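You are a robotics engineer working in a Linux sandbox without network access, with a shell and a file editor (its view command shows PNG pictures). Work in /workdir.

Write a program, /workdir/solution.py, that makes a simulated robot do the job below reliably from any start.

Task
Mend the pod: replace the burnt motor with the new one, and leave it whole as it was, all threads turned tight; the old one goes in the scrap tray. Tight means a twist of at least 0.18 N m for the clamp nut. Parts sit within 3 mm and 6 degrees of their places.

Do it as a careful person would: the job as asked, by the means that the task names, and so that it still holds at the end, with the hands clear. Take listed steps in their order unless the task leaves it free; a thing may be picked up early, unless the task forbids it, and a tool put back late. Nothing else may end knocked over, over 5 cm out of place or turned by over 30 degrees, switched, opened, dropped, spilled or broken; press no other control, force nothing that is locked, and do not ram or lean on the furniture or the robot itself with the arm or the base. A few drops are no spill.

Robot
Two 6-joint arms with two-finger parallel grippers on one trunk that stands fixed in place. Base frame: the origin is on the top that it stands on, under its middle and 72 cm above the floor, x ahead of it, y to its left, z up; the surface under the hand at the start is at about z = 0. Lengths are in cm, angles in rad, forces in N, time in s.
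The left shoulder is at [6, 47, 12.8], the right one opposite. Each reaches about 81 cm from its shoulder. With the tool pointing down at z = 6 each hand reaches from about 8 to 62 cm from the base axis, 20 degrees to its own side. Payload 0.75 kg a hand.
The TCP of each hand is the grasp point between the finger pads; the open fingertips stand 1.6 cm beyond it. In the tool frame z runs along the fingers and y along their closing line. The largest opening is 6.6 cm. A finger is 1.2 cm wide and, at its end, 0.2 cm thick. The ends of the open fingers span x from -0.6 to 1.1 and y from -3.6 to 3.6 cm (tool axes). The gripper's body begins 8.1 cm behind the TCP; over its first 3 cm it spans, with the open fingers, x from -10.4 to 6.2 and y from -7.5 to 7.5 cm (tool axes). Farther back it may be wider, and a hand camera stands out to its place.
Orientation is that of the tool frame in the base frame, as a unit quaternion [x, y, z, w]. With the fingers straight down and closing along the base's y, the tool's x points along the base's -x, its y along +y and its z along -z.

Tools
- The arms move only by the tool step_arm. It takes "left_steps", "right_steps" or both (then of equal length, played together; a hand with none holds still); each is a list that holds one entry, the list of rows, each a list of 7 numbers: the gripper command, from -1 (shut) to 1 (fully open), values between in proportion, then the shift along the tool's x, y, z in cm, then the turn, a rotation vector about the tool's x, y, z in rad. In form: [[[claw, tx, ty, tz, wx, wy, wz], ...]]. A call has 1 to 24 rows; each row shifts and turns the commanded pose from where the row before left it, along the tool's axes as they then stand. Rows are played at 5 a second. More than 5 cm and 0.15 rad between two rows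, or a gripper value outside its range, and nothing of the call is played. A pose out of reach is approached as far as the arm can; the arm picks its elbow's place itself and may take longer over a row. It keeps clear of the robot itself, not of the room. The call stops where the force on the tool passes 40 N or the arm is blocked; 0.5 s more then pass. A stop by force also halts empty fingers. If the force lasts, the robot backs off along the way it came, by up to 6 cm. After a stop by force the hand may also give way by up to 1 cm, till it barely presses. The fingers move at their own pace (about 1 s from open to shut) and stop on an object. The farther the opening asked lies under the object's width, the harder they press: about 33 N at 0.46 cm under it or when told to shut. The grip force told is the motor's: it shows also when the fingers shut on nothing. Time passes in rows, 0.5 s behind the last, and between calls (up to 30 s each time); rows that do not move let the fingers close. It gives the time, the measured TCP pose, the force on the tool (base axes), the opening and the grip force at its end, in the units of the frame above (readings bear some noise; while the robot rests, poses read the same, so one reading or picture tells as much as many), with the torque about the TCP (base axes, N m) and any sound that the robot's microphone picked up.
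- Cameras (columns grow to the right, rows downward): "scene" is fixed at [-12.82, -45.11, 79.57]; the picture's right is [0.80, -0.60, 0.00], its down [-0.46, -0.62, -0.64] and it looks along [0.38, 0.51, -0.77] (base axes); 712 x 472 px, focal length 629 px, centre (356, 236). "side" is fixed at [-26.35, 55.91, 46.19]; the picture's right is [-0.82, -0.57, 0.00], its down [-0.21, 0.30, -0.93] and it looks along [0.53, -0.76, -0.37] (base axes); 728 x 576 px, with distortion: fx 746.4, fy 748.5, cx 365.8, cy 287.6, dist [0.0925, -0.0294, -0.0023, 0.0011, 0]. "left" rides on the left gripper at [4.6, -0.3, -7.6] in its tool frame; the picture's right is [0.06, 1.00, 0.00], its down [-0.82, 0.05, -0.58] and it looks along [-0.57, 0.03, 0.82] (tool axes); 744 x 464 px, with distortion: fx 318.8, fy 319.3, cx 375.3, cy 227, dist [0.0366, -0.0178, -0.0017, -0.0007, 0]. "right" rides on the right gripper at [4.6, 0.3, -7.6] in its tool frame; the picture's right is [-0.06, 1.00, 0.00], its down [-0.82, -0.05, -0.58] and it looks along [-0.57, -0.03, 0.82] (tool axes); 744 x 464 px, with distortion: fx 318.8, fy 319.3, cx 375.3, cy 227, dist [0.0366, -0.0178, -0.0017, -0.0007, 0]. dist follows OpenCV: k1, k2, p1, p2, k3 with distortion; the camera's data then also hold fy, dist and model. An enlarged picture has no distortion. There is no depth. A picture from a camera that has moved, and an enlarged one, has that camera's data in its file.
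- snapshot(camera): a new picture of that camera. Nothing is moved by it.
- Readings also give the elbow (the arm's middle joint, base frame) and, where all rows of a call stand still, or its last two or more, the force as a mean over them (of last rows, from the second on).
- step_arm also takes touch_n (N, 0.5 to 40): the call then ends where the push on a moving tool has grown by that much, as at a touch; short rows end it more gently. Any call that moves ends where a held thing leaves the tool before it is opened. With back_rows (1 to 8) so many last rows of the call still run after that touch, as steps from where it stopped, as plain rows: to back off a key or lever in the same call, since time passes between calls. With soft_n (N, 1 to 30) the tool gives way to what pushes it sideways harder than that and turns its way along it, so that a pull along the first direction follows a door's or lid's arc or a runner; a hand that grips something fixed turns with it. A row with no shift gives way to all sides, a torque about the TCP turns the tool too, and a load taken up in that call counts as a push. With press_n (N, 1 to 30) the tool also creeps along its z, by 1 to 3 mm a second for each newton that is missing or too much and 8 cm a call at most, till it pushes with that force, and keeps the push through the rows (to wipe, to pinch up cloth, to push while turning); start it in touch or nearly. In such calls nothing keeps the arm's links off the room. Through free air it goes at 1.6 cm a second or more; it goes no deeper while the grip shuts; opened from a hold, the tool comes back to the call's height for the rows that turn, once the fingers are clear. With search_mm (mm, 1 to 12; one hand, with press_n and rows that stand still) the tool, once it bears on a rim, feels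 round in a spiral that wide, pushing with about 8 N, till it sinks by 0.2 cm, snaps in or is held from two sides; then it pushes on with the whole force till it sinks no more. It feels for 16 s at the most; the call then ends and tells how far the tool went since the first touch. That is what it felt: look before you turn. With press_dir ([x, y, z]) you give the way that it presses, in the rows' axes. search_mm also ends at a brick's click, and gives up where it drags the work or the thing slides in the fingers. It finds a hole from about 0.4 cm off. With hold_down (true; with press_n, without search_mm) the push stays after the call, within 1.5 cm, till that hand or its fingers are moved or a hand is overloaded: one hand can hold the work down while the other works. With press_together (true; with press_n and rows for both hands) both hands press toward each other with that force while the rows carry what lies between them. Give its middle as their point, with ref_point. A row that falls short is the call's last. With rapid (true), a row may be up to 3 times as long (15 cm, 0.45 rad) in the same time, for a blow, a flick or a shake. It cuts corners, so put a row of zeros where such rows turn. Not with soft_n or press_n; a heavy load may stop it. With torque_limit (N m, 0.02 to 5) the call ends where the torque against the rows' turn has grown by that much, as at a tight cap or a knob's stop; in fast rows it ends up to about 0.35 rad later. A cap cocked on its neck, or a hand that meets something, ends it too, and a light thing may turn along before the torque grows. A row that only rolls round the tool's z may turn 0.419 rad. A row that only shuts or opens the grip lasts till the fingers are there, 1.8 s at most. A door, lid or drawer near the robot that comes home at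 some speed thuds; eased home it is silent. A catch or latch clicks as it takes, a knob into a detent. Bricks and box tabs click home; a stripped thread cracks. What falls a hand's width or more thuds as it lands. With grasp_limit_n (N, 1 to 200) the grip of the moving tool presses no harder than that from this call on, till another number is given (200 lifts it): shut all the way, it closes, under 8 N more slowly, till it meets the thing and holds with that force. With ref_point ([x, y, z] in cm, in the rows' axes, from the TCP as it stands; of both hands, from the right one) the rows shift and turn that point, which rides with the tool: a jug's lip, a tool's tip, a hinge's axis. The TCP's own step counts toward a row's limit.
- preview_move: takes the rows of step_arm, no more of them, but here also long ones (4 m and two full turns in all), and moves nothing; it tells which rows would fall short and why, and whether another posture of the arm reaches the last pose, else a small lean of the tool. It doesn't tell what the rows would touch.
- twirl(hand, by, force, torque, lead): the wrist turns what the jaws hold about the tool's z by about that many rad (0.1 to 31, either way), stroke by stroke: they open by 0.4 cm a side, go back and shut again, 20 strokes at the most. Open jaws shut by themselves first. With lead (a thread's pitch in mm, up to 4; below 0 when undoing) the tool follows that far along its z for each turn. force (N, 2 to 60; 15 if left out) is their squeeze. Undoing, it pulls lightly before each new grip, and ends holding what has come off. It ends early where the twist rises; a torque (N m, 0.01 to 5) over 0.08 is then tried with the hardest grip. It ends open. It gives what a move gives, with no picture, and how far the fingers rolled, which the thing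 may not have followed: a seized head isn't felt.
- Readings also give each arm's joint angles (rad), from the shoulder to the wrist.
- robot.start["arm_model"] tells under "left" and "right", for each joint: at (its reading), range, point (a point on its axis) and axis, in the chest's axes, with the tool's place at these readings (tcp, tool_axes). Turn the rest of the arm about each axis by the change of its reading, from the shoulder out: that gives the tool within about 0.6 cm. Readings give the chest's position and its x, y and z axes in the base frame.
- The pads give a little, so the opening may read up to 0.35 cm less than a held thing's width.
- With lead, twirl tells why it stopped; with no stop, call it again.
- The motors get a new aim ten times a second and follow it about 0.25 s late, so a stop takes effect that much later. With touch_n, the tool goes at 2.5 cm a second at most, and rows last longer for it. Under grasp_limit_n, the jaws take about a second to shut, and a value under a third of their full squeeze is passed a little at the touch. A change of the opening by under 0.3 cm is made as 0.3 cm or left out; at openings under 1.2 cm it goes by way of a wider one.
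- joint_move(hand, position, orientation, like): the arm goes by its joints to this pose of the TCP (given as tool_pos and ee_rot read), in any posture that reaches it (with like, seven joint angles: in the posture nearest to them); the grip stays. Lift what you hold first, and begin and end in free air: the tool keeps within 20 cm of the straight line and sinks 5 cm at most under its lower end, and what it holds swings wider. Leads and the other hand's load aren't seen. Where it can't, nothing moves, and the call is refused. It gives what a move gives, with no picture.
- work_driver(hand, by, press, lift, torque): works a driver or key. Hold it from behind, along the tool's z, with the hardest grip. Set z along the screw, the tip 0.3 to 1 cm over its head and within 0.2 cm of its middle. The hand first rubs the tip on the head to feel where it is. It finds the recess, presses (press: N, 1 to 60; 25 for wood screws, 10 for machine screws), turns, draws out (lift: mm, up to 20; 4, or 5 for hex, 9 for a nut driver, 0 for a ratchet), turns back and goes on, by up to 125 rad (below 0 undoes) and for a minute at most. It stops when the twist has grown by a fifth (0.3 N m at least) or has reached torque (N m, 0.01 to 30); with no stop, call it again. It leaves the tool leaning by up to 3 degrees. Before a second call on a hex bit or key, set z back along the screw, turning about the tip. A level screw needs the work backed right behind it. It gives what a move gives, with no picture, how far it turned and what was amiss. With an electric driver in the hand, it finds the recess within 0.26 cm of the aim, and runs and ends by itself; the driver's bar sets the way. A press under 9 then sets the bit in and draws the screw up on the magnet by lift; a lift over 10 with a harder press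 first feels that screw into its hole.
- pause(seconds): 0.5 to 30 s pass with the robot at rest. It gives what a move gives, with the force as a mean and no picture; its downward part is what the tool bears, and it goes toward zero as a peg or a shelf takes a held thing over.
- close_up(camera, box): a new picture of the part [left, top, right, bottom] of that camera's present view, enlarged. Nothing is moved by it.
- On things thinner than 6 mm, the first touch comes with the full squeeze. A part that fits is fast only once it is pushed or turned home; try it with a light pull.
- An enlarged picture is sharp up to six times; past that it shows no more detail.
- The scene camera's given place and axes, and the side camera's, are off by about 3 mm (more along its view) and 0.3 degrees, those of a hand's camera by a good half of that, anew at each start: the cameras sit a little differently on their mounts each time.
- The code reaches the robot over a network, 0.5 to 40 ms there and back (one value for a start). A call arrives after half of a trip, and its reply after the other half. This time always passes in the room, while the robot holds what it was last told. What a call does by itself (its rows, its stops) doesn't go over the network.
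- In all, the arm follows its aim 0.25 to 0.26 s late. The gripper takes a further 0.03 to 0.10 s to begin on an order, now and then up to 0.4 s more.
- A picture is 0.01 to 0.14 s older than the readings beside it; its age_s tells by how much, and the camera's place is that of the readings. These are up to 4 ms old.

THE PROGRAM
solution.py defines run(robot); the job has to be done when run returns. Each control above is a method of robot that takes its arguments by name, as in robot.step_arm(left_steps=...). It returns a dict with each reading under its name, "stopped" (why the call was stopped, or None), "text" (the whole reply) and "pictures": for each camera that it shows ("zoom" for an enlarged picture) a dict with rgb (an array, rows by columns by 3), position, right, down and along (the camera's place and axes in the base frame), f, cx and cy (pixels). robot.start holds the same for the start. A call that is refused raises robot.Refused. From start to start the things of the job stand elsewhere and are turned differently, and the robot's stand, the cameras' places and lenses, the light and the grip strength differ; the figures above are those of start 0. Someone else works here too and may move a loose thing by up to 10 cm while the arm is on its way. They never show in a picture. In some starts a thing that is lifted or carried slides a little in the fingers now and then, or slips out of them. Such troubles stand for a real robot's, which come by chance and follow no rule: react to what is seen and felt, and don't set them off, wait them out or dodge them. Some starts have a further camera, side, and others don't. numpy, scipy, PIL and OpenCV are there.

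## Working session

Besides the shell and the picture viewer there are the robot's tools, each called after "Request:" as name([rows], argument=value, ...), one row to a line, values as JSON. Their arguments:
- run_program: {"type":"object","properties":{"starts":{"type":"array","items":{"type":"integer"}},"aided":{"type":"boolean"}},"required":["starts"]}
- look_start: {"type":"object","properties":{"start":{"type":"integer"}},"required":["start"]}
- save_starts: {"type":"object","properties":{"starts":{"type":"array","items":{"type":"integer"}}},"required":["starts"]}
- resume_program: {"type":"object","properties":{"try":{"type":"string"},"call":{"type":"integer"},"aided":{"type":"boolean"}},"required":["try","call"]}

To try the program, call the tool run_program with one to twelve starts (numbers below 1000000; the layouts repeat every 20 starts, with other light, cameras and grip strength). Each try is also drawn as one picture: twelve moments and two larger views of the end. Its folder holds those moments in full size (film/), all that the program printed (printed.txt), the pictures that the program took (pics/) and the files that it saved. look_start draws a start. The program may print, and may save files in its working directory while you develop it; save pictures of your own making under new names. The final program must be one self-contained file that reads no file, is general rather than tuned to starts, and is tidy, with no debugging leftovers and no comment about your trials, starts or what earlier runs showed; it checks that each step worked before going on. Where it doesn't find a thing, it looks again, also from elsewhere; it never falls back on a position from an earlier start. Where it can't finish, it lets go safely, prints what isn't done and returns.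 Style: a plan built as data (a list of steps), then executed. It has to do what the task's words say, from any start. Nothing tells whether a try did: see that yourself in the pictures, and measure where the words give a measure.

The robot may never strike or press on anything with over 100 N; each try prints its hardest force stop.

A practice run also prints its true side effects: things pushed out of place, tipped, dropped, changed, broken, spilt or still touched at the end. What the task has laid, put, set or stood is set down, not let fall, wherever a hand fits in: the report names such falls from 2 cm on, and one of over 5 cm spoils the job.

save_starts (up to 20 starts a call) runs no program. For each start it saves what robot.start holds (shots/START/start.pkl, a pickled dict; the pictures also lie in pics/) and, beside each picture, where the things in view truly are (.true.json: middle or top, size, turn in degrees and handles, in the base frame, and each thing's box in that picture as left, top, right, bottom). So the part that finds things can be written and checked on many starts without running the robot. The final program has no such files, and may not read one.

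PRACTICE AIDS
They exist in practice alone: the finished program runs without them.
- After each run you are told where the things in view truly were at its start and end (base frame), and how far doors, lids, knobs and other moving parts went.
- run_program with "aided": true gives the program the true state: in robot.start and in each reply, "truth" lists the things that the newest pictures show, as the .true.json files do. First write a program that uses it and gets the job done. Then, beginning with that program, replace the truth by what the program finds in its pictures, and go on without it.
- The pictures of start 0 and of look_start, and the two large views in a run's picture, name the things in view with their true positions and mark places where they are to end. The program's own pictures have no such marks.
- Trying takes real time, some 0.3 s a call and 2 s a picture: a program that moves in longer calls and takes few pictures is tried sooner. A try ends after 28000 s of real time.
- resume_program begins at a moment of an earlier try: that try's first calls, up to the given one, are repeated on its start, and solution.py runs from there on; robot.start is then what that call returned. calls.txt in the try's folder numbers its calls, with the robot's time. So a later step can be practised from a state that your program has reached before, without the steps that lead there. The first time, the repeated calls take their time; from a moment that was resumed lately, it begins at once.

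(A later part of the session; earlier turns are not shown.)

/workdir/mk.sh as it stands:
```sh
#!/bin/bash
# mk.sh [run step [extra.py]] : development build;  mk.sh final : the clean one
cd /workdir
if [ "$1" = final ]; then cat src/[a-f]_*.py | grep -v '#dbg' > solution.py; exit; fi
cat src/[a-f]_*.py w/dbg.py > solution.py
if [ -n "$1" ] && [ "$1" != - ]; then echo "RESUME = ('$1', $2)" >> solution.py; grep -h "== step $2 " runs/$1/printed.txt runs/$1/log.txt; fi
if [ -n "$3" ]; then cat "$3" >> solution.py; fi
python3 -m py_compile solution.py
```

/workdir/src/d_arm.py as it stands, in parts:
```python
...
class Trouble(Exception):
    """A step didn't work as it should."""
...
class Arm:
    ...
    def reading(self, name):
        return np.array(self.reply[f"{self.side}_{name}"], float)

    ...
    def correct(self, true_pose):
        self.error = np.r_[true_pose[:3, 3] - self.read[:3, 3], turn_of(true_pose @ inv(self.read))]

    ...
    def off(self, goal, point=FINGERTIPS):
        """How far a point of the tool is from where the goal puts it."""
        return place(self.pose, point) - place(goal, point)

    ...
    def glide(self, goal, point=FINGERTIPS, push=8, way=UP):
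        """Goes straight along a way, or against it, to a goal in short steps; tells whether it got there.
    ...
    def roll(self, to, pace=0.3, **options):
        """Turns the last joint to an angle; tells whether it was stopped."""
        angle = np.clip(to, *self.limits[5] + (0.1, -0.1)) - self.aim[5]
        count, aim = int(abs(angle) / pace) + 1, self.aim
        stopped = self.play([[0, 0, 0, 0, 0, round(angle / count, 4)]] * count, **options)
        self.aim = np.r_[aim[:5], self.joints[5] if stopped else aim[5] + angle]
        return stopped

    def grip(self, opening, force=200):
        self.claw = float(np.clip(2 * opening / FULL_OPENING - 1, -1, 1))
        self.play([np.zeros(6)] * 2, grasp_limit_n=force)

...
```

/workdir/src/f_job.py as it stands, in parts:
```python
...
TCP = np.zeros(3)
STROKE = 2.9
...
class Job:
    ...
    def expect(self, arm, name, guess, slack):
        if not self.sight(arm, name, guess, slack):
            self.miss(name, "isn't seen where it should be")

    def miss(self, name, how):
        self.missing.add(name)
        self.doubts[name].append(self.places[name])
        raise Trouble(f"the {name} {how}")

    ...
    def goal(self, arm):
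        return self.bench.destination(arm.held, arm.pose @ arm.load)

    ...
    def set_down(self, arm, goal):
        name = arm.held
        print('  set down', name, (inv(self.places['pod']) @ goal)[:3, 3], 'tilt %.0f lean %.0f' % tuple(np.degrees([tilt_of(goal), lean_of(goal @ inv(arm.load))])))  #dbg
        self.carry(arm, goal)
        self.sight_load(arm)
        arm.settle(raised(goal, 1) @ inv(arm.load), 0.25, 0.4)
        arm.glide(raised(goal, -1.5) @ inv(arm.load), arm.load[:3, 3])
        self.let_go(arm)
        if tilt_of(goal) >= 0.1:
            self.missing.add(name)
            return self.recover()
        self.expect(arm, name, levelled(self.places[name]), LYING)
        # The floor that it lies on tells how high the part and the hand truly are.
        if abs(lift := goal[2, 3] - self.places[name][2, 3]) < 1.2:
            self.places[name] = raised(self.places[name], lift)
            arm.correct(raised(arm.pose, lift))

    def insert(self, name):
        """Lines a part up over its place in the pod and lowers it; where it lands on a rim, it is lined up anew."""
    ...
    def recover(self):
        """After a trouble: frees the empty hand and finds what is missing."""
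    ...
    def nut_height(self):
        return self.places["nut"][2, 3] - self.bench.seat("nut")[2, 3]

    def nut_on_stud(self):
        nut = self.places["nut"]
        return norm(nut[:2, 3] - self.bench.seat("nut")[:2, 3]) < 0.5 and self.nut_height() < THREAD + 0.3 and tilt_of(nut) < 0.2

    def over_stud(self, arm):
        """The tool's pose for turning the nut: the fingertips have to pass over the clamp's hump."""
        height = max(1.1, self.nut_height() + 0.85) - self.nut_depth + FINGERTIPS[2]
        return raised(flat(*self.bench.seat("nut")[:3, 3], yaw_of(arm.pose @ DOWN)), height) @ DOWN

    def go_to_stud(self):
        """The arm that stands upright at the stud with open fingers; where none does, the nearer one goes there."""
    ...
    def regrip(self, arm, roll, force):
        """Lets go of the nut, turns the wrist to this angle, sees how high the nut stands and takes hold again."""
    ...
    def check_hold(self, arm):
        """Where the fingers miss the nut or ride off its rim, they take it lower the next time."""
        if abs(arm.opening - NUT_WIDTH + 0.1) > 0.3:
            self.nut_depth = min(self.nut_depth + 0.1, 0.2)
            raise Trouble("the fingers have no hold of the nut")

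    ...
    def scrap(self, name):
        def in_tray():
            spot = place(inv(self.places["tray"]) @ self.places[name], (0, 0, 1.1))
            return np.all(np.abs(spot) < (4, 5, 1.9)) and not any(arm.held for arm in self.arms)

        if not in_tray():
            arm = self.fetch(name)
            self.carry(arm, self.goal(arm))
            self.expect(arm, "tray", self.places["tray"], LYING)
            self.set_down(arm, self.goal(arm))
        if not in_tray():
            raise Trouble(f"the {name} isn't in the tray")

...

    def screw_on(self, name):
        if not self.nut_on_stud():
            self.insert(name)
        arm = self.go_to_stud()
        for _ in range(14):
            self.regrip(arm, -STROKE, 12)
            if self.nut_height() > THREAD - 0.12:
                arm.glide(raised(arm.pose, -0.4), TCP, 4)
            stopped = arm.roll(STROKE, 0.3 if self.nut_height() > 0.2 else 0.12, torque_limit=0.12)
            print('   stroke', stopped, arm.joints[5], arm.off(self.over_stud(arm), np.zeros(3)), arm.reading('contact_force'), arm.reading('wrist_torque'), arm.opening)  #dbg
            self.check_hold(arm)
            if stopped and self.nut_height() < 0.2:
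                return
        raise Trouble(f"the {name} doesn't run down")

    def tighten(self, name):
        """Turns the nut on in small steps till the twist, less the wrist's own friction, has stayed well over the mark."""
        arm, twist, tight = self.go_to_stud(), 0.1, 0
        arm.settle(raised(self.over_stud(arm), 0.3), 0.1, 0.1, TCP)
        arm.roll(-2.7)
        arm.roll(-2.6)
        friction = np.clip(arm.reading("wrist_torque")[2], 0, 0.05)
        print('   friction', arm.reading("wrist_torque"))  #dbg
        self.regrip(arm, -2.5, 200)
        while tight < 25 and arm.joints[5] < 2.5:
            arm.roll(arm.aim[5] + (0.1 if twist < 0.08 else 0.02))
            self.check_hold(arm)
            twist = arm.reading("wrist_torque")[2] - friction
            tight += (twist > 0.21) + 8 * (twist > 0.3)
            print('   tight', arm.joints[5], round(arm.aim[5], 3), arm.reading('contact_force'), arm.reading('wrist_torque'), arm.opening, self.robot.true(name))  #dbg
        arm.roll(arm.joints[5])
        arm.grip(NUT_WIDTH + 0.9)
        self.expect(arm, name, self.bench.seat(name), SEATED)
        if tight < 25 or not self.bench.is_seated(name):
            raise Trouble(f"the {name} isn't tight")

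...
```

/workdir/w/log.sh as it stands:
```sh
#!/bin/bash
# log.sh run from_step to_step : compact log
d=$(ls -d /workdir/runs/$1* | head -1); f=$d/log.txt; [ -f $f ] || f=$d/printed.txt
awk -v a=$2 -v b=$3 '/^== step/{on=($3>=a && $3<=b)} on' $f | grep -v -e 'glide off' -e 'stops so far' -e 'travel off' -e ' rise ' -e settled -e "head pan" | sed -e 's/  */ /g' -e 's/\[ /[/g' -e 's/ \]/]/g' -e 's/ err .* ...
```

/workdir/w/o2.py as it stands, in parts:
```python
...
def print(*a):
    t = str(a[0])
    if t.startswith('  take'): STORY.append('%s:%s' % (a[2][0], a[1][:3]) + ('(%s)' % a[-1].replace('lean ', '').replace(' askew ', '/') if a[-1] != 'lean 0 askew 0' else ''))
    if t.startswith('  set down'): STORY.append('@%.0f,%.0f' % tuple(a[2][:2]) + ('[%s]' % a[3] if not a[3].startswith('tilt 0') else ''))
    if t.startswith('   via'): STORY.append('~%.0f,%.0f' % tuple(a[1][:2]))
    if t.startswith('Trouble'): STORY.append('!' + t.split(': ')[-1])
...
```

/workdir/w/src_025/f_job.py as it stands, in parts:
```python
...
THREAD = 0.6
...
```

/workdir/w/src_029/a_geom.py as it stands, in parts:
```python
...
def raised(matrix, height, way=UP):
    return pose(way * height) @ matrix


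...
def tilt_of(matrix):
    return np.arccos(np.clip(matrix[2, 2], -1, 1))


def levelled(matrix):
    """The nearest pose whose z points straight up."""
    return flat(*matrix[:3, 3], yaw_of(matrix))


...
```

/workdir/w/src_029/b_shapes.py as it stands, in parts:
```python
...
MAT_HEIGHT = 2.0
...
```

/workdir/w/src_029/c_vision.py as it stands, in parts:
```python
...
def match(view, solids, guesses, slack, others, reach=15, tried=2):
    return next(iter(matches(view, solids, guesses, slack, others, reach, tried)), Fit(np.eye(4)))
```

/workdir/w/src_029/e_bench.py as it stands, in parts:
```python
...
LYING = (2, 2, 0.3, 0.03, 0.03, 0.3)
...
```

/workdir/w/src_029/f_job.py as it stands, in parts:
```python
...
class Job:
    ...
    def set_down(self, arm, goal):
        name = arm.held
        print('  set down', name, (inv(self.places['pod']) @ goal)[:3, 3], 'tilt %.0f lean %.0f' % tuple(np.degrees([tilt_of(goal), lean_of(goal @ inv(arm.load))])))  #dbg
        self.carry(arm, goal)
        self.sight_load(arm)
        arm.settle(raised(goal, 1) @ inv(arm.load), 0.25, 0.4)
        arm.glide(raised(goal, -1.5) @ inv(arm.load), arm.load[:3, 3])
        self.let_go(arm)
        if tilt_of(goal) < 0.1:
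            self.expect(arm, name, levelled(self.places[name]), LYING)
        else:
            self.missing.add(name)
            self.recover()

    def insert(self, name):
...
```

```bash
cd /workdir && python3 - <<'E'
p='src/f_job.py'; s=open(p).read()
s=s.replace("""        if tilt_of(goal) >= 0.1:
            self.missing.add(name)
            return self.recover()
        self.expect(arm, name, levelled(self.places[name]), LYING)
        # The floor that it lies on tells how high the part and the hand truly are.
        if abs(lift := goal[2, 3] - self.places[name][2, 3]) < 1.2:
            self.places[name] = raised(self.places[name], lift)
            arm.correct(raised(arm.pose, lift))
""","""        if tilt_of(goal) < 0.1:
            self.expect_lying(arm, name, goal[2, 3])
        else:
            self.missing.add(name)
            self.recover()
""")
s=s.replace("""    def miss(self, name, how):""","""    def expect_lying(self, arm, name, floor):
        \"\"\"Sees a thing on a floor of known height, which also tells how high the hand truly is.\"\"\"
        self.expect(arm, name, levelled(self.places[name]), LYING)
        if abs(lift := floor - self.places[name][2, 3]) < 1.2:
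            self.places[name] = levelled(raised(self.places[name], lift))
            arm.correct(raised(arm.pose, lift))

    def miss(self, name, how):""")
s=s.replace("""            self.expect(arm, "tray", self.places["tray"], LYING)
""","""            self.expect_lying(arm, "tray", MAT_HEIGHT)
""")
open(p,'w').write(s)
E
./mk.sh && OMP_NUM_THREADS=1 timeout 500 python3 w/o2.py 0 2 2>&1 | cut -c1-200
```

```text
0 0 OK [23.7 -6. ] @10,-6 r:cla @5,-13 r:bur(20/20) @-0,20 r:new(10/10) r:cla r:nut top 11.0 2s
1 0 OK [33.7 -6. ] @7,-12 r:cla @8,-18 ~13,-3 r:bur(30/30) ~-10,-1 @-0,20 r:new(10/10) r:cla ~11,-6 r:nut top 11.0 2s
2 0 OK [23.7 -1. ] @8,-8 r:cla @6,-14 l:bur @-0,20 r:new(10/10) r:cla r:nut top 11.0 2s
5 0 OK [28.7  4. ] @11,12 ~12,0 l:cla @11,17 l:bur ~-9,-5 @-0,20 r:new(20/20) l:cla l:nut ~13,0 top 12.4 2s
6 0 OK [28.7  9. ] @13,10 ~12,-3 l:cla @11,14 l:bur(10/10) @-0,20 r:new(30/30) l:cla l:nut ~13,-3 top 12.3 2s
11 0 OK [28.7 -1. ] @7,-12 r:cla @8,-18 ~13,-3 l:bur ~-9,-5 @-0,20 r:new(10/10) r:cla ~11,-6 r:nut(20/20) top 11.0 2s
14 0 OK [23.7  4. ] @12,10 ~12,-3 l:cla @12,16 l:bur @-0,20 r:new(20/20) l:cla l:nut ~13,-3 top 12.3 2s
16 0 OK [28.7 -6. ] @9,-8 r:cla @7,-14 r:bur(30/30) @-0,20 r:new(10/10) r:cla r:nut top 11.0 2s
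17 0 OK [33.7 -1. ] @3,-13 ~11,-6 r:cla @8,-19 ~10,-8 l:bur ~-9,-1 @-0,20 r:new(20/20) r:cla ~10,-8 r:nut(20/20) ~12,-3 top 11.0 2s
0 1 OK [23.7 -6. ] @10,-6 r:cla @5,-13 r:bur(20/20) @-0,20 <new 0,-25 t0> r:new(10/10) <cla 15,-10 t0> r:cla ~9,-9 <nut 13,-15 t0> r:nut top 11.0 2s
1 1 OK [33.7 -6. ] @7,-12 r:cla @8,-18 ~13,-3 r:bur(30/30) ~-10,-1 @-0,20 <new -9,-22 t0> r:new(10/10) <cla 12,-23 t0> r:cla ~10,-8 <nut 8,-3 t0> r:nut top 11.0 2s
2 1 OK [23.7 -1. ] @8,-8 r:cla @6,-14 l:bur @-0,20 <new -6,-10 t0> r:new(10/10) <cla 13,-19 t0> r:cla ~11,-6 <nut 9,-3 t0> r:nut top 11.0 2s
5 1 OK [28.7  4. ] @11,12 ~12,0 l:cla @11,17 l:bur ~-9,-5 @-0,20 <new 2,-24 t0> r:new(20/20) <cla 13,23 t0> l:cla <nut 10,20 t0> l:nut ~13,0 top 12.4 3s
6 1 OK [28.7  9. ] @13,10 ~12,-3 l:cla @11,14 l:bur(10/10) @-0,20 <new 1,-19 t0> r:new(20/20) <cla 15,19 t0> l:cla(20/20) <nut 10,14 t0> l:nut ~13,-3 top 12.5 2s
11 1 OK [28.7 -1. ] @7,-12 r:cla @8,-18 ~13,-3 l:bur ~-9,-5 @-0,20 <new -0,-14 t0> r:new(10/10) <cla 3,-25 t0> r:cla <nut 9,-21 t0> r:nut(20/20) top 11.0 2s
14 1 OK [23.7  4. ] @12,10 ~12,-3 l:cla @12,16 l:bur @-0,20 <new -5,-24 t0> r:new(20/20) <cla 14,22 t0> l:cla <nut 18,10 t0> l:nut ~12,-3 top 12.3 2s
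16 1 OK [28.7 -6. ] @9,-8 r:cla @7,-14 r:bur(30/30) @-0,20 <new 3,-21 t0> r:new @9,-22 r:new(10/10) <cla -0,-15 t0> r:cla <nut 18,-11 t0> r:nut top 11.0 2s
17 1 OK [33.7 -1. ] @3,-13 ~11,-6 r:cla @8,-19 ~10,-8 l:bur ~-9,-1 @-0,20 <new 0,-23 t0> r:new(20/20) ~-7,-7 <cla 5,-26 t0> r:cla ~10,-9 <nut -6,-16 t0> r:nut(20/20) ~11,-6 top 11.0 2s
```

Request:
run_program(starts=[176,200,201,202,205,206,211,214,216,217,225,226], aided=true)

```text
start 176: the program ran to its end; ended at 762 s after 604 calls; force stops 0; side effects: none; picture: runs/030_start176/film.png
truly, at the start (base frame, cm): new motor middle [24.9, -24.5, 3.1], turned 0.0 degrees; motor clamp middle [28.7, -6.0, 6.3], turned -90.0 degrees; clamp nut middle [31.5, -6.0, 6.9], turned -90.0 degrees; burnt motor middle [28.7, -6.6, 4.5], turned -90.0 degrees; scrap tray top [28.2, 13.5, 2.4], turned -90.0 degrees; scrap tray middle [28.2, 13.5, 3.2], turned -90.0 degrees; drive pod base middle [30.7, -5.9, 5.4], turned -90.0 degrees; teal work board middle [32.7, -6.0, 1.5], turned -90.0 degrees; pod leaflet middle [59.4, -6.0, 13.3], turned -90.0 degrees
truly, at the end (base frame, cm): new motor middle [28.7, -6.6, 4.5], turned -90.0 degrees; motor clamp middle [28.8, -6.0, 6.3], turned -91.0 degrees; clamp nut middle [31.5, -6.0, 6.9], turned -157.0 degrees; burnt motor middle [28.4, 13.5, 3.5], turned -89.0 degrees; scrap tray top [28.2, 13.5, 2.4], turned -90.0 degrees; scrap tray middle [28.2, 13.5, 3.2], turned -90.0 degrees; drive pod base middle [30.7, -5.9, 5.4], turned -91.0 degrees; teal work board middle [32.7, -6.0, 1.5], turned -90.0 degrees; pod leaflet middle [59.4, -6.0, 13.3], turned -90.0 degrees
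Trouble: screw the clamp nut on: the fingers have no hold of the nut
Done.

start 200: the program ran to its end; ended at 743 s after 593 calls; force stops 0; side effects: none; picture: runs/030_start200/film.png
truly, at the start (base frame, cm): new motor middle [19.9, -24.5, 3.1], turned 0.0 degrees; motor clamp middle [23.7, -6.0, 6.3], turned -90.0 degrees; clamp nut middle [26.5, -6.0, 6.9], turned -90.0 degrees; burnt motor middle [23.7, -6.6, 4.5], turned -90.0 degrees; scrap tray top [23.2, 13.5, 2.4], turned -90.0 degrees; drive pod base middle [25.7, -5.9, 5.4], turned -90.0 degrees; scrap tray middle [23.2, 13.5, 3.2], turned -90.0 degrees; teal work board middle [27.7, -6.0, 1.5], turned -90.0 degrees; pod leaflet middle [54.4, -6.0, 13.3], turned -90.0 degrees
truly, at the end (base frame, cm): new motor middle [23.8, -6.6, 4.5], turned -90.0 degrees; motor clamp middle [23.6, -6.0, 6.3], turned -91.0 degrees; clamp nut middle [26.5, -6.0, 6.9], turned -156.0 degrees; burnt motor middle [23.2, 13.6, 3.5], turned -88.0 degrees; scrap tray top [23.2, 13.5, 2.4], turned -90.0 degrees; scrap tray middle [23.2, 13.5, 3.2], turned -90.0 degrees; drive pod base middle [25.7, -5.9, 5.4], turned -91.0 degrees; teal work board middle [27.7, -6.0, 1.5], turned -90.0 degrees; pod leaflet middle [54.4, -6.0, 13.3], turned -90.0 degrees
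Done.

start 201: the program ran to its end; ended at 739 s after 567 calls; force stops 0; side effects: none; picture: runs/030_start201/film.png
truly, at the start (base frame, cm): new motor middle [29.9, -24.5, 3.1], turned 0.0 degrees; motor clamp middle [33.7, -6.0, 6.3], turned -90.0 degrees; clamp nut middle [36.5, -6.0, 6.9], turned -90.0 degrees; burnt motor middle [33.7, -6.6, 4.5], turned -90.0 degrees; scrap tray top [33.2, 13.5, 2.4], turned -90.0 degrees; scrap tray middle [33.2, 13.5, 3.2], turned -90.0 degrees; drive pod base middle [35.7, -5.8, 5.4], turned -90.0 degrees; teal work board middle [37.7, -6.0, 1.5], turned -90.0 degrees; pod leaflet middle [64.7, -6.3, 13.3], turned -90.0 degrees
truly, at the end (base frame, cm): new motor middle [33.7, -6.6, 4.5], turned -91.0 degrees; motor clamp middle [33.7, -6.1, 6.3], turned -91.0 degrees; clamp nut middle [36.5, -6.0, 6.9], turned -164.0 degrees; burnt motor middle [33.4, 13.6, 3.5], turned -90.0 degrees; scrap tray top [33.2, 13.5, 2.4], turned -90.0 degrees; scrap tray middle [33.2, 13.5, 3.2], turned -90.0 degrees; drive pod base middle [35.7, -5.9, 5.4], turned -91.0 degrees; teal work board middle [37.7, -6.0, 1.5], turned -90.0 degrees
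Trouble: screw the clamp nut on: the fingers have no hold of the nut
Done.

start 202: the program ran to its end; ended at 841 s after 643 calls; force stops 0; side effects: none; picture: runs/030_start202/film.png
truly, at the start (base frame, cm): new motor middle [19.9, -19.5, 3.1], turned 0.0 degrees; motor clamp middle [23.7, -1.0, 6.3], turned -90.0 degrees; clamp nut middle [26.5, -1.0, 6.9], turned -90.0 degrees; burnt motor middle [23.7, -1.6, 4.5], turned -90.0 degrees; scrap tray top [23.2, 18.5, 2.4], turned -90.0 degrees; scrap tray middle [23.2, 18.5, 3.2], turned -90.0 degrees; drive pod base middle [25.7, -0.9, 5.4], turned -90.0 degrees; teal work board middle [27.7, -1.0, 1.5], turned -90.0 degrees; pod leaflet middle [54.4, -1.0, 13.3], turned -90.0 degrees
truly, at the end (base frame, cm): new motor middle [23.7, -1.6, 4.5], turned -91.0 degrees; motor clamp middle [23.8, -1.0, 6.3], turned -91.0 degrees; clamp nut middle [26.5, -1.0, 6.9], turned -138.0 degrees; burnt motor middle [23.4, 18.4, 3.5], turned -93.0 degrees; scrap tray top [23.2, 18.5, 2.4], turned -90.0 degrees; scrap tray middle [23.2, 18.5, 3.2], turned -90.0 degrees; drive pod base middle [25.7, -0.9, 5.4], turned -91.0 degrees; teal work board middle [27.7, -1.0, 1.5], turned -90.0 degrees; pod leaflet middle [54.4, -1.0, 13.3], turned -90.0 degrees
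Trouble: lay the burnt motor in the scrap tray: the burnt motor left the fingers
Trouble: screw the clamp nut on: the fingers have no hold of the nut
Done.

start 205: the program ran to its end; ended at 748 s after 575 calls; force stops 0; side effects: none; picture: runs/030_start205/film.png
truly, at the start (base frame, cm): new motor middle [24.9, -14.5, 3.1], turned 0.0 degrees; motor clamp middle [28.7, 4.0, 6.3], turned -90.0 degrees; clamp nut middle [31.5, 4.0, 6.9], turned -90.0 degrees; burnt motor middle [28.7, 3.4, 4.5], turned -90.0 degrees; scrap tray top [28.2, 23.5, 2.4], turned -90.0 degrees; scrap tray middle [28.2, 23.5, 3.2], turned -90.0 degrees; drive pod base middle [30.7, 4.1, 5.4], turned -90.0 degrees; teal work board middle [32.7, 4.0, 1.5], turned -90.0 degrees; pod leaflet middle [59.4, 4.0, 13.3], turned -90.0 degrees
truly, at the end (base frame, cm): new motor middle [28.7, 3.4, 4.5], turned -90.0 degrees; motor clamp middle [28.8, 3.9, 6.3], turned -90.0 degrees; clamp nut middle [31.5, 3.9, 6.9], turned -112.0 degrees; burnt motor middle [28.3, 23.4, 3.5], turned -90.0 degrees; scrap tray top [28.2, 23.5, 2.4], turned -90.0 degrees; scrap tray middle [28.2, 23.5, 3.2], turned -90.0 degrees; drive pod base middle [30.7, 4.1, 5.4], turned -90.0 degrees; teal work board middle [32.7, 4.0, 1.5], turned -90.0 degrees
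Trouble: fit the clamp: the clamp isn't seen where it should be
Done.

start 206: the program ran to its end; ended at 697 s after 540 calls; force stops 0; side effects: none; picture: runs/030_start206/film.png
truly, at the start (base frame, cm): new motor middle [24.9, -9.5, 3.1], turned 0.0 degrees; motor clamp middle [28.7, 9.0, 6.3], turned -90.0 degrees; clamp nut middle [31.5, 9.0, 6.9], turned -90.0 degrees; burnt motor middle [28.7, 8.4, 4.5], turned -90.0 degrees; scrap tray top [28.2, 28.5, 2.4], turned -90.0 degrees; drive pod base middle [30.7, 9.1, 5.4], turned -90.0 degrees; teal work board middle [32.7, 9.0, 1.5], turned -90.0 degrees; scrap tray middle [28.2, 28.5, 3.2], turned -90.0 degrees; pod leaflet middle [59.4, 9.0, 13.3], turned -90.0 degrees
truly, at the end (base frame, cm): new motor middle [28.7, 8.4, 4.5], turned -91.0 degrees; motor clamp middle [28.7, 9.0, 6.3], turned -91.0 degrees; clamp nut middle [31.5, 9.0, 6.9], turned -131.0 degrees; burnt motor middle [28.3, 28.1, 3.5], turned -89.0 degrees; scrap tray top [28.2, 28.5, 2.4], turned -90.0 degrees; scrap tray middle [28.2, 28.5, 3.2], turned -90.0 degrees; drive pod base middle [30.7, 9.1, 5.4], turned -91.0 degrees; teal work board middle [32.7, 9.0, 1.5], turned -90.0 degrees; pod leaflet middle [59.4, 9.0, 13.3], turned -90.0 degrees
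Done.

start 211: the program ran to its end; ended at 842 s after 673 calls; force stops 0; side effects: none; picture: runs/030_start211/film.png
truly, at the start (base frame, cm): new motor middle [24.9, -19.5, 3.1], turned 0.0 degrees; motor clamp middle [28.7, -1.0, 6.3], turned -90.0 degrees; clamp nut middle [31.5, -1.0, 6.9], turned -90.0 degrees; burnt motor middle [28.7, -1.6, 4.5], turned -90.0 degrees; scrap tray top [28.2, 18.5, 2.4], turned -90.0 degrees; scrap tray middle [28.2, 18.5, 3.2], turned -90.0 degrees; drive pod base middle [30.7, -0.8, 5.4], turned -90.0 degrees; teal work board middle [32.7, -1.0, 1.5], turned -90.0 degrees; pod leaflet middle [59.4, -1.0, 13.3], turned -90.0 degrees
truly, at the end (base frame, cm): new motor middle [28.6, -1.6, 4.5], turned -91.0 degrees; motor clamp middle [28.7, -1.1, 6.3], turned -91.0 degrees; clamp nut middle [31.5, -1.0, 6.9], turned -141.0 degrees; burnt motor middle [28.3, 18.4, 3.5], turned -90.0 degrees; scrap tray top [28.2, 18.5, 2.4], turned -90.0 degrees; scrap tray middle [28.2, 18.5, 3.2], turned -90.0 degrees; drive pod base middle [30.7, -0.9, 5.4], turned -90.0 degrees; teal work board middle [32.7, -1.0, 1.5], turned -90.0 degrees
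Trouble: screw the clamp nut on: the fingers have no hold of the nut
Done.

start 214: the program ran to its end; ended at 697 s after 555 calls; force stops 0; side effects: none; picture: runs/030_start214/film.png
truly, at the start (base frame, cm): new motor middle [19.9, -14.5, 3.1], turned 0.0 degrees; motor clamp middle [23.7, 4.0, 6.3], turned -90.0 degrees; clamp nut middle [26.5, 4.0, 6.9], turned -90.0 degrees; burnt motor middle [23.7, 3.4, 4.5], turned -90.0 degrees; scrap tray top [23.2, 23.5, 2.4], turned -90.0 degrees; drive pod base middle [25.7, 4.1, 5.4], turned -90.0 degrees; teal work board middle [27.7, 4.0, 1.5], turned -90.0 degrees; scrap tray middle [23.2, 23.5, 3.2], turned -90.0 degrees; pod leaflet middle [54.4, 4.0, 13.3], turned -90.0 degrees
truly, at the end (base frame, cm): new motor middle [23.7, 3.4, 4.5], turned -90.0 degrees; motor clamp middle [23.7, 3.9, 6.3], turned -91.0 degrees; clamp nut middle [26.5, 4.0, 6.9], turned -114.0 degrees; burnt motor middle [23.1, 23.5, 3.5], turned -91.0 degrees; scrap tray top [23.2, 23.5, 2.4], turned -90.0 degrees; scrap tray middle [23.2, 23.5, 3.2], turned -90.0 degrees; drive pod base middle [25.7, 4.1, 5.4], turned -91.0 degrees; teal work board middle [27.7, 4.0, 1.5], turned -90.0 degrees; pod leaflet middle [54.4, 4.0, 13.3], turned -90.0 degrees
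Done.

start 216: the program ran to its end; ended at 705 s after 548 calls; force stops 0; side effects: none; picture: runs/030_start216/film.png
truly, at the start (base frame, cm): new motor middle [24.9, -24.5, 3.1], turned 0.0 degrees; motor clamp middle [28.7, -6.0, 6.3], turned -90.0 degrees; clamp nut middle [31.5, -6.0, 6.9], turned -90.0 degrees; burnt motor middle [28.7, -6.6, 4.5], turned -90.0 degrees; scrap tray top [28.2, 13.5, 2.4], turned -90.0 degrees; drive pod base middle [30.7, -5.9, 5.4], turned -90.0 degrees; scrap tray middle [28.2, 13.5, 3.2], turned -90.0 degrees; teal work board middle [32.7, -6.0, 1.5], turned -90.0 degrees; pod leaflet middle [59.4, -6.0, 13.3], turned -90.0 degrees
truly, at the end (base frame, cm): new motor middle [28.7, -6.6, 4.5], turned -90.0 degrees; motor clamp middle [28.7, -6.1, 6.3], turned -91.0 degrees; clamp nut middle [31.5, -6.0, 6.9], turned -158.0 degrees; burnt motor middle [28.4, 13.6, 3.5], turned -89.0 degrees; scrap tray top [28.2, 13.5, 2.4], turned -90.0 degrees; scrap tray middle [28.2, 13.5, 3.2], turned -90.0 degrees; drive pod base middle [30.7, -5.9, 5.4], turned -90.0 degrees; teal work board middle [32.7, -6.0, 1.5], turned -90.0 degrees; pod leaflet middle [59.4, -6.0, 13.3], turned -90.0 degrees
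Trouble: screw the clamp nut on: the fingers have no hold of the nut
Done.

start 217: the program ran to its end; ended at 824 s after 664 calls; force stops 0; side effects: none; picture: runs/030_start217/film.png
truly, at the start (base frame, cm): new motor middle [29.9, -19.5, 3.1], turned 0.0 degrees; motor clamp middle [33.7, -1.0, 6.3], turned -90.0 degrees; clamp nut middle [36.5, -1.0, 6.9], turned -90.0 degrees; burnt motor middle [33.7, -1.6, 4.5], turned -90.0 degrees; scrap tray top [33.2, 18.5, 2.4], turned -90.0 degrees; drive pod base middle [35.7, -0.8, 5.4], turned -90.0 degrees; scrap tray middle [33.2, 18.5, 3.2], turned -90.0 degrees; teal work board middle [37.7, -1.0, 1.5], turned -90.0 degrees; pod leaflet middle [64.4, -1.0, 13.3], turned -90.0 degrees
truly, at the end (base frame, cm): new motor middle [33.7, -1.6, 4.5], turned -90.0 degrees; motor clamp middle [33.7, -1.0, 6.3], turned -91.0 degrees; clamp nut middle [36.5, -1.0, 6.9], turned -141.0 degrees; burnt motor middle [33.3, 18.5, 3.5], turned -91.0 degrees; scrap tray top [33.2, 18.5, 2.4], turned -90.0 degrees; scrap tray middle [33.2, 18.5, 3.2], turned -90.0 degrees; drive pod base middle [35.7, -0.9, 5.4], turned -91.0 degrees; teal work board middle [37.7, -1.0, 1.5], turned -90.0 degrees
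Trouble: screw the clamp nut on: the fingers have no hold of the nut
Done.

start 225: the program ran to its end; ended at 832 s after 635 calls; force stops 0; side effects: none; picture: runs/030_start225/film.png
truly, at the start (base frame, cm): new motor middle [24.9, -14.5, 3.1], turned 0.0 degrees; motor clamp middle [28.7, 4.0, 6.3], turned -90.0 degrees; clamp nut middle [31.5, 4.0, 6.9], turned -90.0 degrees; burnt motor middle [28.7, 3.4, 4.5], turned -90.0 degrees; scrap tray top [28.2, 23.5, 2.4], turned -90.0 degrees; scrap tray middle [28.2, 23.5, 3.2], turned -90.0 degrees; drive pod base middle [30.7, 4.1, 5.4], turned -90.0 degrees; teal work board middle [32.7, 4.0, 1.5], turned -90.0 degrees; pod leaflet middle [59.4, 4.0, 13.3], turned -90.0 degrees
truly, at the end (base frame, cm): new motor middle [28.7, 3.5, 4.5], turned -90.0 degrees; motor clamp middle [28.7, 4.0, 6.3], turned -90.0 degrees; clamp nut middle [31.5, 4.0, 6.9], turned -115.0 degrees; burnt motor middle [28.3, 23.4, 3.5], turned -90.0 degrees; scrap tray top [28.2, 23.5, 2.4], turned -90.0 degrees; scrap tray middle [28.2, 23.5, 3.2], turned -90.0 degrees; drive pod base middle [30.7, 4.2, 5.4], turned -90.0 degrees; teal work board middle [32.7, 4.0, 1.5], turned -90.0 degrees
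Trouble: take the clamp off: the clamp left the fingers
Trouble: screw the clamp nut on: the fingers have no hold of the nut
Done.

start 226: the program ran to its end; ended at 799 s after 626 calls; force stops 0; side effects: none; picture: runs/030_start226/film.png
truly, at the start (base frame, cm): new motor middle [24.9, -9.5, 3.1], turned 0.0 degrees; motor clamp middle [28.7, 9.0, 6.3], turned -90.0 degrees; clamp nut middle [31.5, 9.0, 6.9], turned -90.0 degrees; burnt motor middle [28.7, 8.4, 4.5], turned -90.0 degrees; scrap tray top [28.2, 28.5, 2.4], turned -90.0 degrees; drive pod base middle [30.7, 9.2, 5.4], turned -90.0 degrees; teal work board middle [32.7, 9.0, 1.5], turned -90.0 degrees; scrap tray middle [28.2, 28.5, 3.2], turned -90.0 degrees; pod leaflet middle [59.4, 9.0, 13.3], turned -90.0 degrees
truly, at the end (base frame, cm): new motor middle [28.8, 8.5, 4.5], turned -90.0 degrees; motor clamp middle [28.8, 9.0, 6.3], turned -90.0 degrees; clamp nut middle [31.5, 9.0, 6.9], turned -131.0 degrees; burnt motor middle [28.3, 28.3, 3.5], turned -89.0 degrees; scrap tray top [28.2, 28.5, 2.4], turned -90.0 degrees; scrap tray middle [28.2, 28.5, 3.2], turned -90.0 degrees; drive pod base middle [30.7, 9.2, 5.4], turned -90.0 degrees; teal work board middle [32.7, 9.0, 1.5], turned -90.0 degrees; pod leaflet middle [59.4, 9.0, 13.3], turned -90.0 degrees
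Trouble: screw the clamp nut on: the fingers have no hold of the nut
Trouble: screw the clamp nut on: the fingers have no hold of the nut
Trouble: screw the clamp nut on: the fingers have no hold of the nut
Done.
```

```bash
cd /workdir && for s in 176 201 202 211 216 217 225 226; do echo "--- $s"; w/log.sh 030_start$s 7 7 200 | grep -B4 "no hold" | grep -v "^--" | cut -c1-170; done
```

```text
--- 176
 look p537 r 0.81/245 tcp [2.94 0.16 7.29] yaw -138 w 3.5
 sight nut 0.89/58 pod [2.78 0.03 4.21] [-0.45 0.17 0.] | true [2.8 0. 5.] yaw 147.0 tilt 0
 [541 step_arm] ['stopped in row 24 (right hand): the held thing left the tool; the commanded pose is now the measured one']
 stroke True 2.784 [-0.76 1.1 0.75] [0.5 2. 0.7] [-0.02 0.06 -0.05] 0.0
Trouble: screw the clamp nut on: the fingers have no hold of the nut
--- 201
 look p489 r 0.80/243 tcp [2.74 -0.03 7.1] yaw -141 w 3.4
 sight nut 0.89/54 pod [2.75 0.01 4.22] [-0.2 0.12 -0.08] | true [2.8 0. 5.] yaw 146.0 tilt 0
 [493 step_arm] ['stopped in row 24 (right hand): the held thing left the tool; the commanded pose is now the measured one']
 stroke True 2.779 [-0.8 1.24 0.51] [-0.1 1.2 0.] [-0.04 0.02 -0.04] 0.0
Trouble: screw the clamp nut on: the fingers have no hold of the nut
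--- 202
 look p574 r 0.77/264 tcp [2.62 0.03 6.93] yaw -129 w 3.42
 sight nut 0.85/51 pod [2.77 0.01 4.2] [-0.18 0.08 0.06] | true [2.8 0. 5.] yaw 151.0 tilt 0
 [579 step_arm] ['stopped in row 24 (right hand): the held thing left the tool; the commanded pose is now the measured one']
 stroke True 2.766 [0.04 0.07 0.4] [0.3 0.2 -1.1] [0.01 0.03 0.02] 1.77
Trouble: screw the clamp nut on: the fingers have no hold of the nut
--- 211
 look p594 r 0.81/264 tcp [2.79 0.06 7.06] yaw -134 w 3.4
 sight nut 0.92/57 pod [2.78 0.01 4.18] [-0.33 0.12 -0.02] | true [2.8 0. 5.] yaw 156.0 tilt 0
 [602 step_arm] ['stopped in row 1 (right hand): the held thing left the tool; the commanded pose is now the measured one']
 stroke True 2.897 [-0.02 1.16 0.76] [0.6 1. 0.2] [0.08 0. 0.02] 0.0
Trouble: screw the clamp nut on: the fingers have no hold of the nut
--- 216
 look p487 r 0.83/265 tcp [2.65 -0.04 7.09] yaw -138 w 3.4
 sight nut 0.84/57 pod [2.79 0.04 4.21] [-0.25 0.14 -0.02] | true [2.8 0. 5.] yaw 147.0 tilt 0
 [492 step_arm] ['stopped in row 24 (right hand): the held thing left the tool; the commanded pose is now the measured one']
 stroke True 2.77 [-0.45 1.25 0.57] [0.1 -0.3 -0.8] [0.01 0.07 -0.01] 0.0
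Trouble: screw the clamp nut on: the fingers have no hold of the nut
--- 217
 look p602 r 0.70/223 tcp [2.86 0.07 7.23] yaw -139 w 3.52
 sight nut 0.83/52 pod [2.78 0.05 4.16] [-0.17 -0.12 -0.04] | true [2.8 0. 5.] yaw 146.0 tilt 0
 [607 step_arm] ['stopped in row 23 (right hand): the held thing left the tool; the commanded pose is now the measured one']
 stroke True 2.628 [0.09 0.24 1.01] [0.4 0. -0.7] [0.05 0.02 0.] 0.0
Trouble: screw the clamp nut on: the fingers have no hold of the nut
--- 225
 look p580 l 0.92/229 tcp [2.73 -0.06 6.99] yaw 106 w 3.43
 sight nut 0.77/47 pod [2.78 0.01 4.24] [-0.01 0.03 -0.06] | true [2.8 0. 5.] yaw 173.0 tilt 0
 [584 step_arm] ['stopped in row 24 (left hand): the held thing left the tool; the commanded pose is now the measured one']
 stroke True 2.765 [1.17 -0.53 0.67] [0.6 -1.7 0.4] [0.03 0.03 -0.04] 0.0
Trouble: screw the clamp nut on: the fingers have no hold of the nut
--- 226
 look p511 l 0.90/228 tcp [2.79 0.04 7.16] yaw 107 w 3.38
 sight nut 0.77/49 pod [2.79 0. 4.2] [0.24 0.02 -0.09] | true [2.8 0. 5.] yaw 169.0 tilt 0
 [516 step_arm] ['stopped in row 22 (left hand): the held thing left the tool; the commanded pose is now the measured one']
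 stroke True 2.503 [1.37 -0.22 0.37] [1.5 -2.2 -0.3] [0.01 -0.01 0.01] 0.0
Trouble: screw the clamp nut on: the fingers have no hold of the nut
 look p527 l 0.90/219 tcp [2.68 0.13 7.6] yaw 104 w 3.38
 sight nut 0.73/48 pod [2.79 0. 4.16] [0.13 0.01 0.05] | true [2.8 0.1 4.9] yaw -32.0 tilt 0
 [533 step_arm] ['stopped in row 18 (left hand): the held thing left the tool; the commanded pose is now the measured one']
 stroke True -0.791 [-1.42 -0.47 0.02] [-0.3 -1.1 1.9] [0.19 0.12 -0.01] 0.0
Trouble: screw the clamp nut on: the fingers have no hold of the nut
 look p547 l 0.91/224 tcp [2.71 0.2 7.28] yaw 106 w 3.38
 sight nut 0.73/47 pod [2.77 0.05 4.15] [0.07 -0.06 0.03] | true [2.8 0.1 5.] yaw -11.0 tilt 0
 [554 step_arm] ['stopped in row 16 (left hand): the torque grew by the amount asked; the commanded pose is now the measured one']
 stroke True -1.169 [-1.09 -0.12 -0.03] [-2.6 2.8 4.2] [0. -0.03 0.01] 1.56
Trouble: screw the clamp nut on: the fingers have no hold of the nut
```

```bash
cd /workdir && cat > w/tg.py <<'E'
import re,sys,glob
for f in sorted(glob.glob('runs/%s*/log.txt'%sys.argv[1])):
    T=[]; fr=''
    for l in open(f):
        if 'friction' in l: fr=l.split()[-1].strip(']') if l.split()[-1]!=']' else l.split()[-2]
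        m=re.match(r'\s+tight (\S+) (\S+) \[(.*?)\] \[(.*?)\] (\S+)(?:.*yaw (\S+))?',l)
        if m: T.append((float(m[1]),float(m[4].split()[2]),float(m[5]),m[6]))
    g=re.findall(r" g(\d\d\.\d) ",open(f.replace('log.txt','calls.log')).read())
    if T: print(f[5:17],'gmax',max(map(float,g)),'fr',fr,'n',len(T),'span %.2f'%(T[-1][0]-T[0][0]),' '.join('%.2f%s'%(t[1],'/'+t[3][:-2] if t[3] else '') for t in T[-22::2]))
E
python3 w/tg.py 030; python3 w/tg.py 029
```

```text
030_start176 gmax 34.1 fr 0.02 n 12 span 0.21 0.19/-57 0.20/-59 0.23/-61 0.25/-63 0.33/-65 0.35/-66
030_start200 gmax 33.6 fr 0. n 17 span 0.31 0.14/-59 0.15/-59 0.14/-60 0.19/-60 0.15/-60 0.27/-62 0.28/-63 0.32/-64 0.34/-65
030_start201 gmax 33.7 fr 0.01 n 16 span 0.29 0.15/-63 0.11/-65 0.20/-66 0.23/-68 0.24/-69 0.31/-71 0.33/-72 0.35/-74
030_start202 gmax 33.7 fr -0.01 n 11 span 0.19 0.18/-41 0.26/-43 0.25/-46 0.31/-47 0.29/-48 0.28/-48
030_start205 gmax 34.0 fr 0.02 n 9 span 0.15 0.25/-15 0.27/-17 0.29/-19 0.34/-21 0.30/-22
030_start206 gmax 33.9 fr 0. n 10 span 0.17 0.20/-34 0.25/-36 0.28/-38 0.31/-40 0.33/-41
030_start211 gmax 34.0 fr 0. n 19 span 0.35 0.19/-42 0.22/-45 0.20/-46 0.26/-47 0.19/-48 0.20/-48 0.26/-48 0.28/-49 0.30/-50 0.32/-51
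030_start214 gmax 33.9 fr -0.02 n 7 span 0.11 0.19/-18 0.26/-20 0.31/-22 0.34/-24
030_start216 gmax 33.9 fr -0.07 n 11 span 0.19 0.18/-58 0.19/-60 0.27/-62 0.25/-64 0.26/-66 0.33/-67
030_start217 gmax 33.8 fr 0.01 n 14 span 0.25 0.14/-42 0.23/-44 0.27/-45 0.24/-47 0.25/-48 0.32/-49 0.29/-50
030_start225 gmax 34.0 fr 0.05 n 10 span 0.17 0.13/-18 0.26/-20 0.33/-22 0.35/-23 0.39/-24
030_start226 gmax 33.9 fr 0.02 n 24 span 0.45 0.20/-32 0.22/-34 0.29/-36 0.31/-38 0.26/-39 0.29/-39 0.24/-40 0.23/-40 0.22/-40 0.24/-41 0.32/-41
029_start170 gmax 33.8 fr -0.04 n 14 span 0.25 0.15/-56 0.17/-57 0.25/-58 0.23/-60 0.24/-61 0.28/-62 0.32/-63
029_start171 gmax 33.7 fr 0.02 n 21 span 0.38 0.16/-46 0.18/-48 0.24/-49 0.25/-51 0.24/-51 0.22/-52 0.20/-52 0.19/-52 0.24/-53 0.34/-53 0.34/-54
029_start174 gmax 33.8 fr 0. n 6 span 0.09 0.22/-39 0.31/-41 0.32/-43
029_start176 gmax 33.9 fr 0. n 303 span 4.99 0.00/-64 0.01/-64 0.01/-64 -0.01/-64 -0.04/-64 0.01/-64 0.01/-64 -0.02/-64 -0.02/-64 0.01/-64 -0.02/-64
029_start177 gmax 33.0 fr -0.01 n 9 span 0.15 0.20/-61 0.27/-63 0.27/-64 0.29/-66 0.34/-67
029_start181 gmax 34.1 fr -0.05 n 12 span 0.21 0.18/-63 0.21/-65 0.26/-66 0.25/-67 0.27/-68 0.29/-70
029_start185 gmax 33.8 fr 0.05 n 13 span 0.24 0.21/-20 0.22/-21 0.24/-23 0.26/-25 0.32/-27 0.36/-28 0.36/-29
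029_start186 gmax 34.0 fr 0.01 n 20 span 0.37 0.21/-27 0.24/-28 0.22/-29 0.16/-29 0.20/-29 0.27/-30 0.26/-30 0.27/-31 0.30/-32 0.30/-33
029_start190 gmax 33.7 fr 0.01 n 13 span 0.23 0.17/-80 0.20/-81 0.24/-82 0.24/-84 0.24/-85 0.31/-87 0.37/-88
029_start191 gmax 33.8 fr 0.01 n 17 span 0.31 0.17/-40 0.19/-41 0.12/-41 0.13/-42 0.23/-42 0.21/-44 0.27/-45 0.32/-46 0.29/-46
029_start197 gmax 33.6 fr 0.03 n 20 span 0.37 0.17/-49 0.20/-51 0.29/-53 0.23/-53 0.23/-53 0.19/-54 0.26/-54 0.27/-55 0.34/-55 0.29/-56
029_start198 gmax 33.8 fr 0.01 n 22 span 0.40 0.13/-72 0.25/-73 0.25/-76 0.26/-77 0.21/-77 0.23/-77 0.14/-78 0.20/-78 0.20/-78 0.25/-78 0.36/-79
```

```bash
cd /workdir && python3 - <<'E'
p='src/f_job.py'; s=open(p).read()
old=s[s.index("    def screw_on(self, name):"):s.index("    def tighten(self, name):")]
new='''    def screw_on(self, name):
        """Runs the nut down: in a light grip while it is high, slowly and in a firm one for the last turns."""
        if not self.nut_on_stud():
            self.insert(name)
        arm = self.go_to_stud()
        for _ in range(14):
            self.regrip(arm, -STROKE, 12)
            if self.nut_height() > THREAD - 0.12:
                arm.glide(raised(arm.pose, -0.4), TCP, 4)
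            if low := self.nut_height() < 0.2:
                arm.grip(0)
            stopped = arm.roll(STROKE, 0.12 if low else 0.3, torque_limit=0.1 if low else 0.12)
            print('   stroke', stopped, arm.joints[5], arm.off(self.over_stud(arm), np.zeros(3)), arm.reading('contact_force'), arm.reading('wrist_torque'), arm.opening)  #dbg
            self.check_hold(arm)
            if stopped and low:
                return
        raise Trouble(f"the {name} doesn't run down")

'''
s=s.replace(old,new)
open(p,'w').write(s)
E
./mk.sh; for s in 205 225 202; do echo "--- $s"; grep -n -B3 -A12 "^Trouble" runs/030_start$s/log.txt | grep -v -e "glide off" -e "travel off" | sed -e 's/  */ /g' -e 's/ err .*\] w / w /' -e 's/moved .* in pod/pod/' | head -16 | cut -c1-190; done
```

```text
--- 205
225- look p310 l 0.00/0 tcp [11.44 16.12 5.52] yaw -0 w 2.79
226- sight clamp 0.00/0 pod [10.92 16.24 -0. ] [-0. 0. -0.03] | true [13. 22.5 0.7] yaw 17.0 tilt 0
227:Trouble: fit the clamp: the clamp isn't seen where it should be
229- look p313 l 0.67/94 tcp [10.85 16.16 10.36] yaw -38 w 6.59
230- spot clamp left p313 ['0.96/102', '0.97/111', '0.00/0', '0.00/0']
231- LOCATE clamp [13.1 22.68 0. ] yaw 16 tilt 0 true [13. 22.5 0.7] yaw 17.0 tilt 0
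232- take clamp left width 2.0 cost 0.50 lean 20 askew 20
234- look p316 l 0.00/0 tcp [13.07 22.75 4.28] yaw 17 w 2.79
235- sight clamp 0.91/118 pod [12.84 22.6 0.05] [ 0.47 -0.19 16.28] | true [13. 22.5 0.7] yaw 17.0 tilt 0
236- look p319 l 0.00/0 tcp [12.7 22.56 4.85] yaw 16 w 2.79
237- sight clamp 0.91/113 pod [12.84 22.57 0.07] [ 0.47 -0.11 16.17] | true [13. 22.5 0.7] yaw 17.0 tilt 0
--- 225
96- rise 1.19 [ 0.1 0.5 -3.5]
97- [147 step_arm] ['stopped in row 11 (left hand): the held thing left the tool; the commanded pose is now the measured one']
98:Trouble: take the clamp off: the clamp left the fingers
99- SLIP clamp [ 4.4 11.42 3.69]
108- rise 1.52 [-0.2 0.7 -2.9]
109- rise 0.51 [ 1.1 -0.2 -2.4]
--
395- sight nut 0.77/47 pod [2.78 0.01 4.24] [-0.01 0.03 -0.06] | true [2.8 0. 5. ] yaw 173.0 tilt 0
396- [584 step_arm] ['stopped in row 24 (left hand): the held thing left the tool; the commanded pose is now the measured one']
397- stroke True 2.765 [ 1.17 -0.53 0.67] [ 0.6 -1.7 0.4] [ 0.03 0.03 -0.04] 0.0
398:Trouble: screw the clamp nut on: the fingers have no hold of the nut
400- rise 1.13 [-0.3 -0.2 -3.4]
402- look p590 l 0.87/237 tcp [2.98 0.08 9.37] yaw 142 w 3.4
403- look p595 l 0.88/211 tcp [2.7 0.1 7.38] yaw 105 w 3.4
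404- sight nut 0.70/43 pod [2.79 0.02 4.12] [ 0.17 0.1 -0.05] | true [2.8 0. 4.9] yaw -15.0 tilt 0
405- [599 step_arm] ['stopped in row 5 (left hand): the torque grew by the amount asked; the commanded pose is now the measured one']
--- 202
138- rise 2.4 [-0.5 1.6 -5.1]
139- [200 step_arm] ['stopped in row 6 (left hand): the held thing left the tool; the commanded pose is now the measured one']
140:Trouble: lay the burnt motor in the scrap tray: the burnt motor left the fingers
141- SLIP burnt motor [-0.12 4.5 5.91]
151- rise 2.21 [-0.9 0.5 -2.7]
152- rise 0.45 [-0.1 0.1 -2.8]
--
377- sight nut 0.85/51 pod [2.77 0.01 4.2 ] [-0.18 0.08 0.06] | true [2.8 0. 5. ] yaw 151.0 tilt 0
378- [579 step_arm] ['stopped in row 24 (right hand): the held thing left the tool; the commanded pose is now the measured one']
379- stroke True 2.766 [0.04 0.07 0.4 ] [ 0.3 0.2 -1.1] [0.01 0.03 0.02] 1.77
380:Trouble: screw the clamp nut on: the fingers have no hold of the nut
386- rise 1.59 [-0.9 -0.3 -3. ]
387- rise 0.43 [-0.7 -0.4 -1.7]
389- look p590 r 0.87/273 tcp [ 2.73 -0.03 9.31] yaw -92 w 3.42
390- look p596 r 0.83/278 tcp [ 2.96 -0.01 7.36] yaw -128 w 3.42
391- sight nut 0.88/52 pod [ 2.76 -0. 4.1 ] [-0.15 0.23 -0.01] | true [2.8 0. 4.9] yaw -39.0 tilt 0
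```

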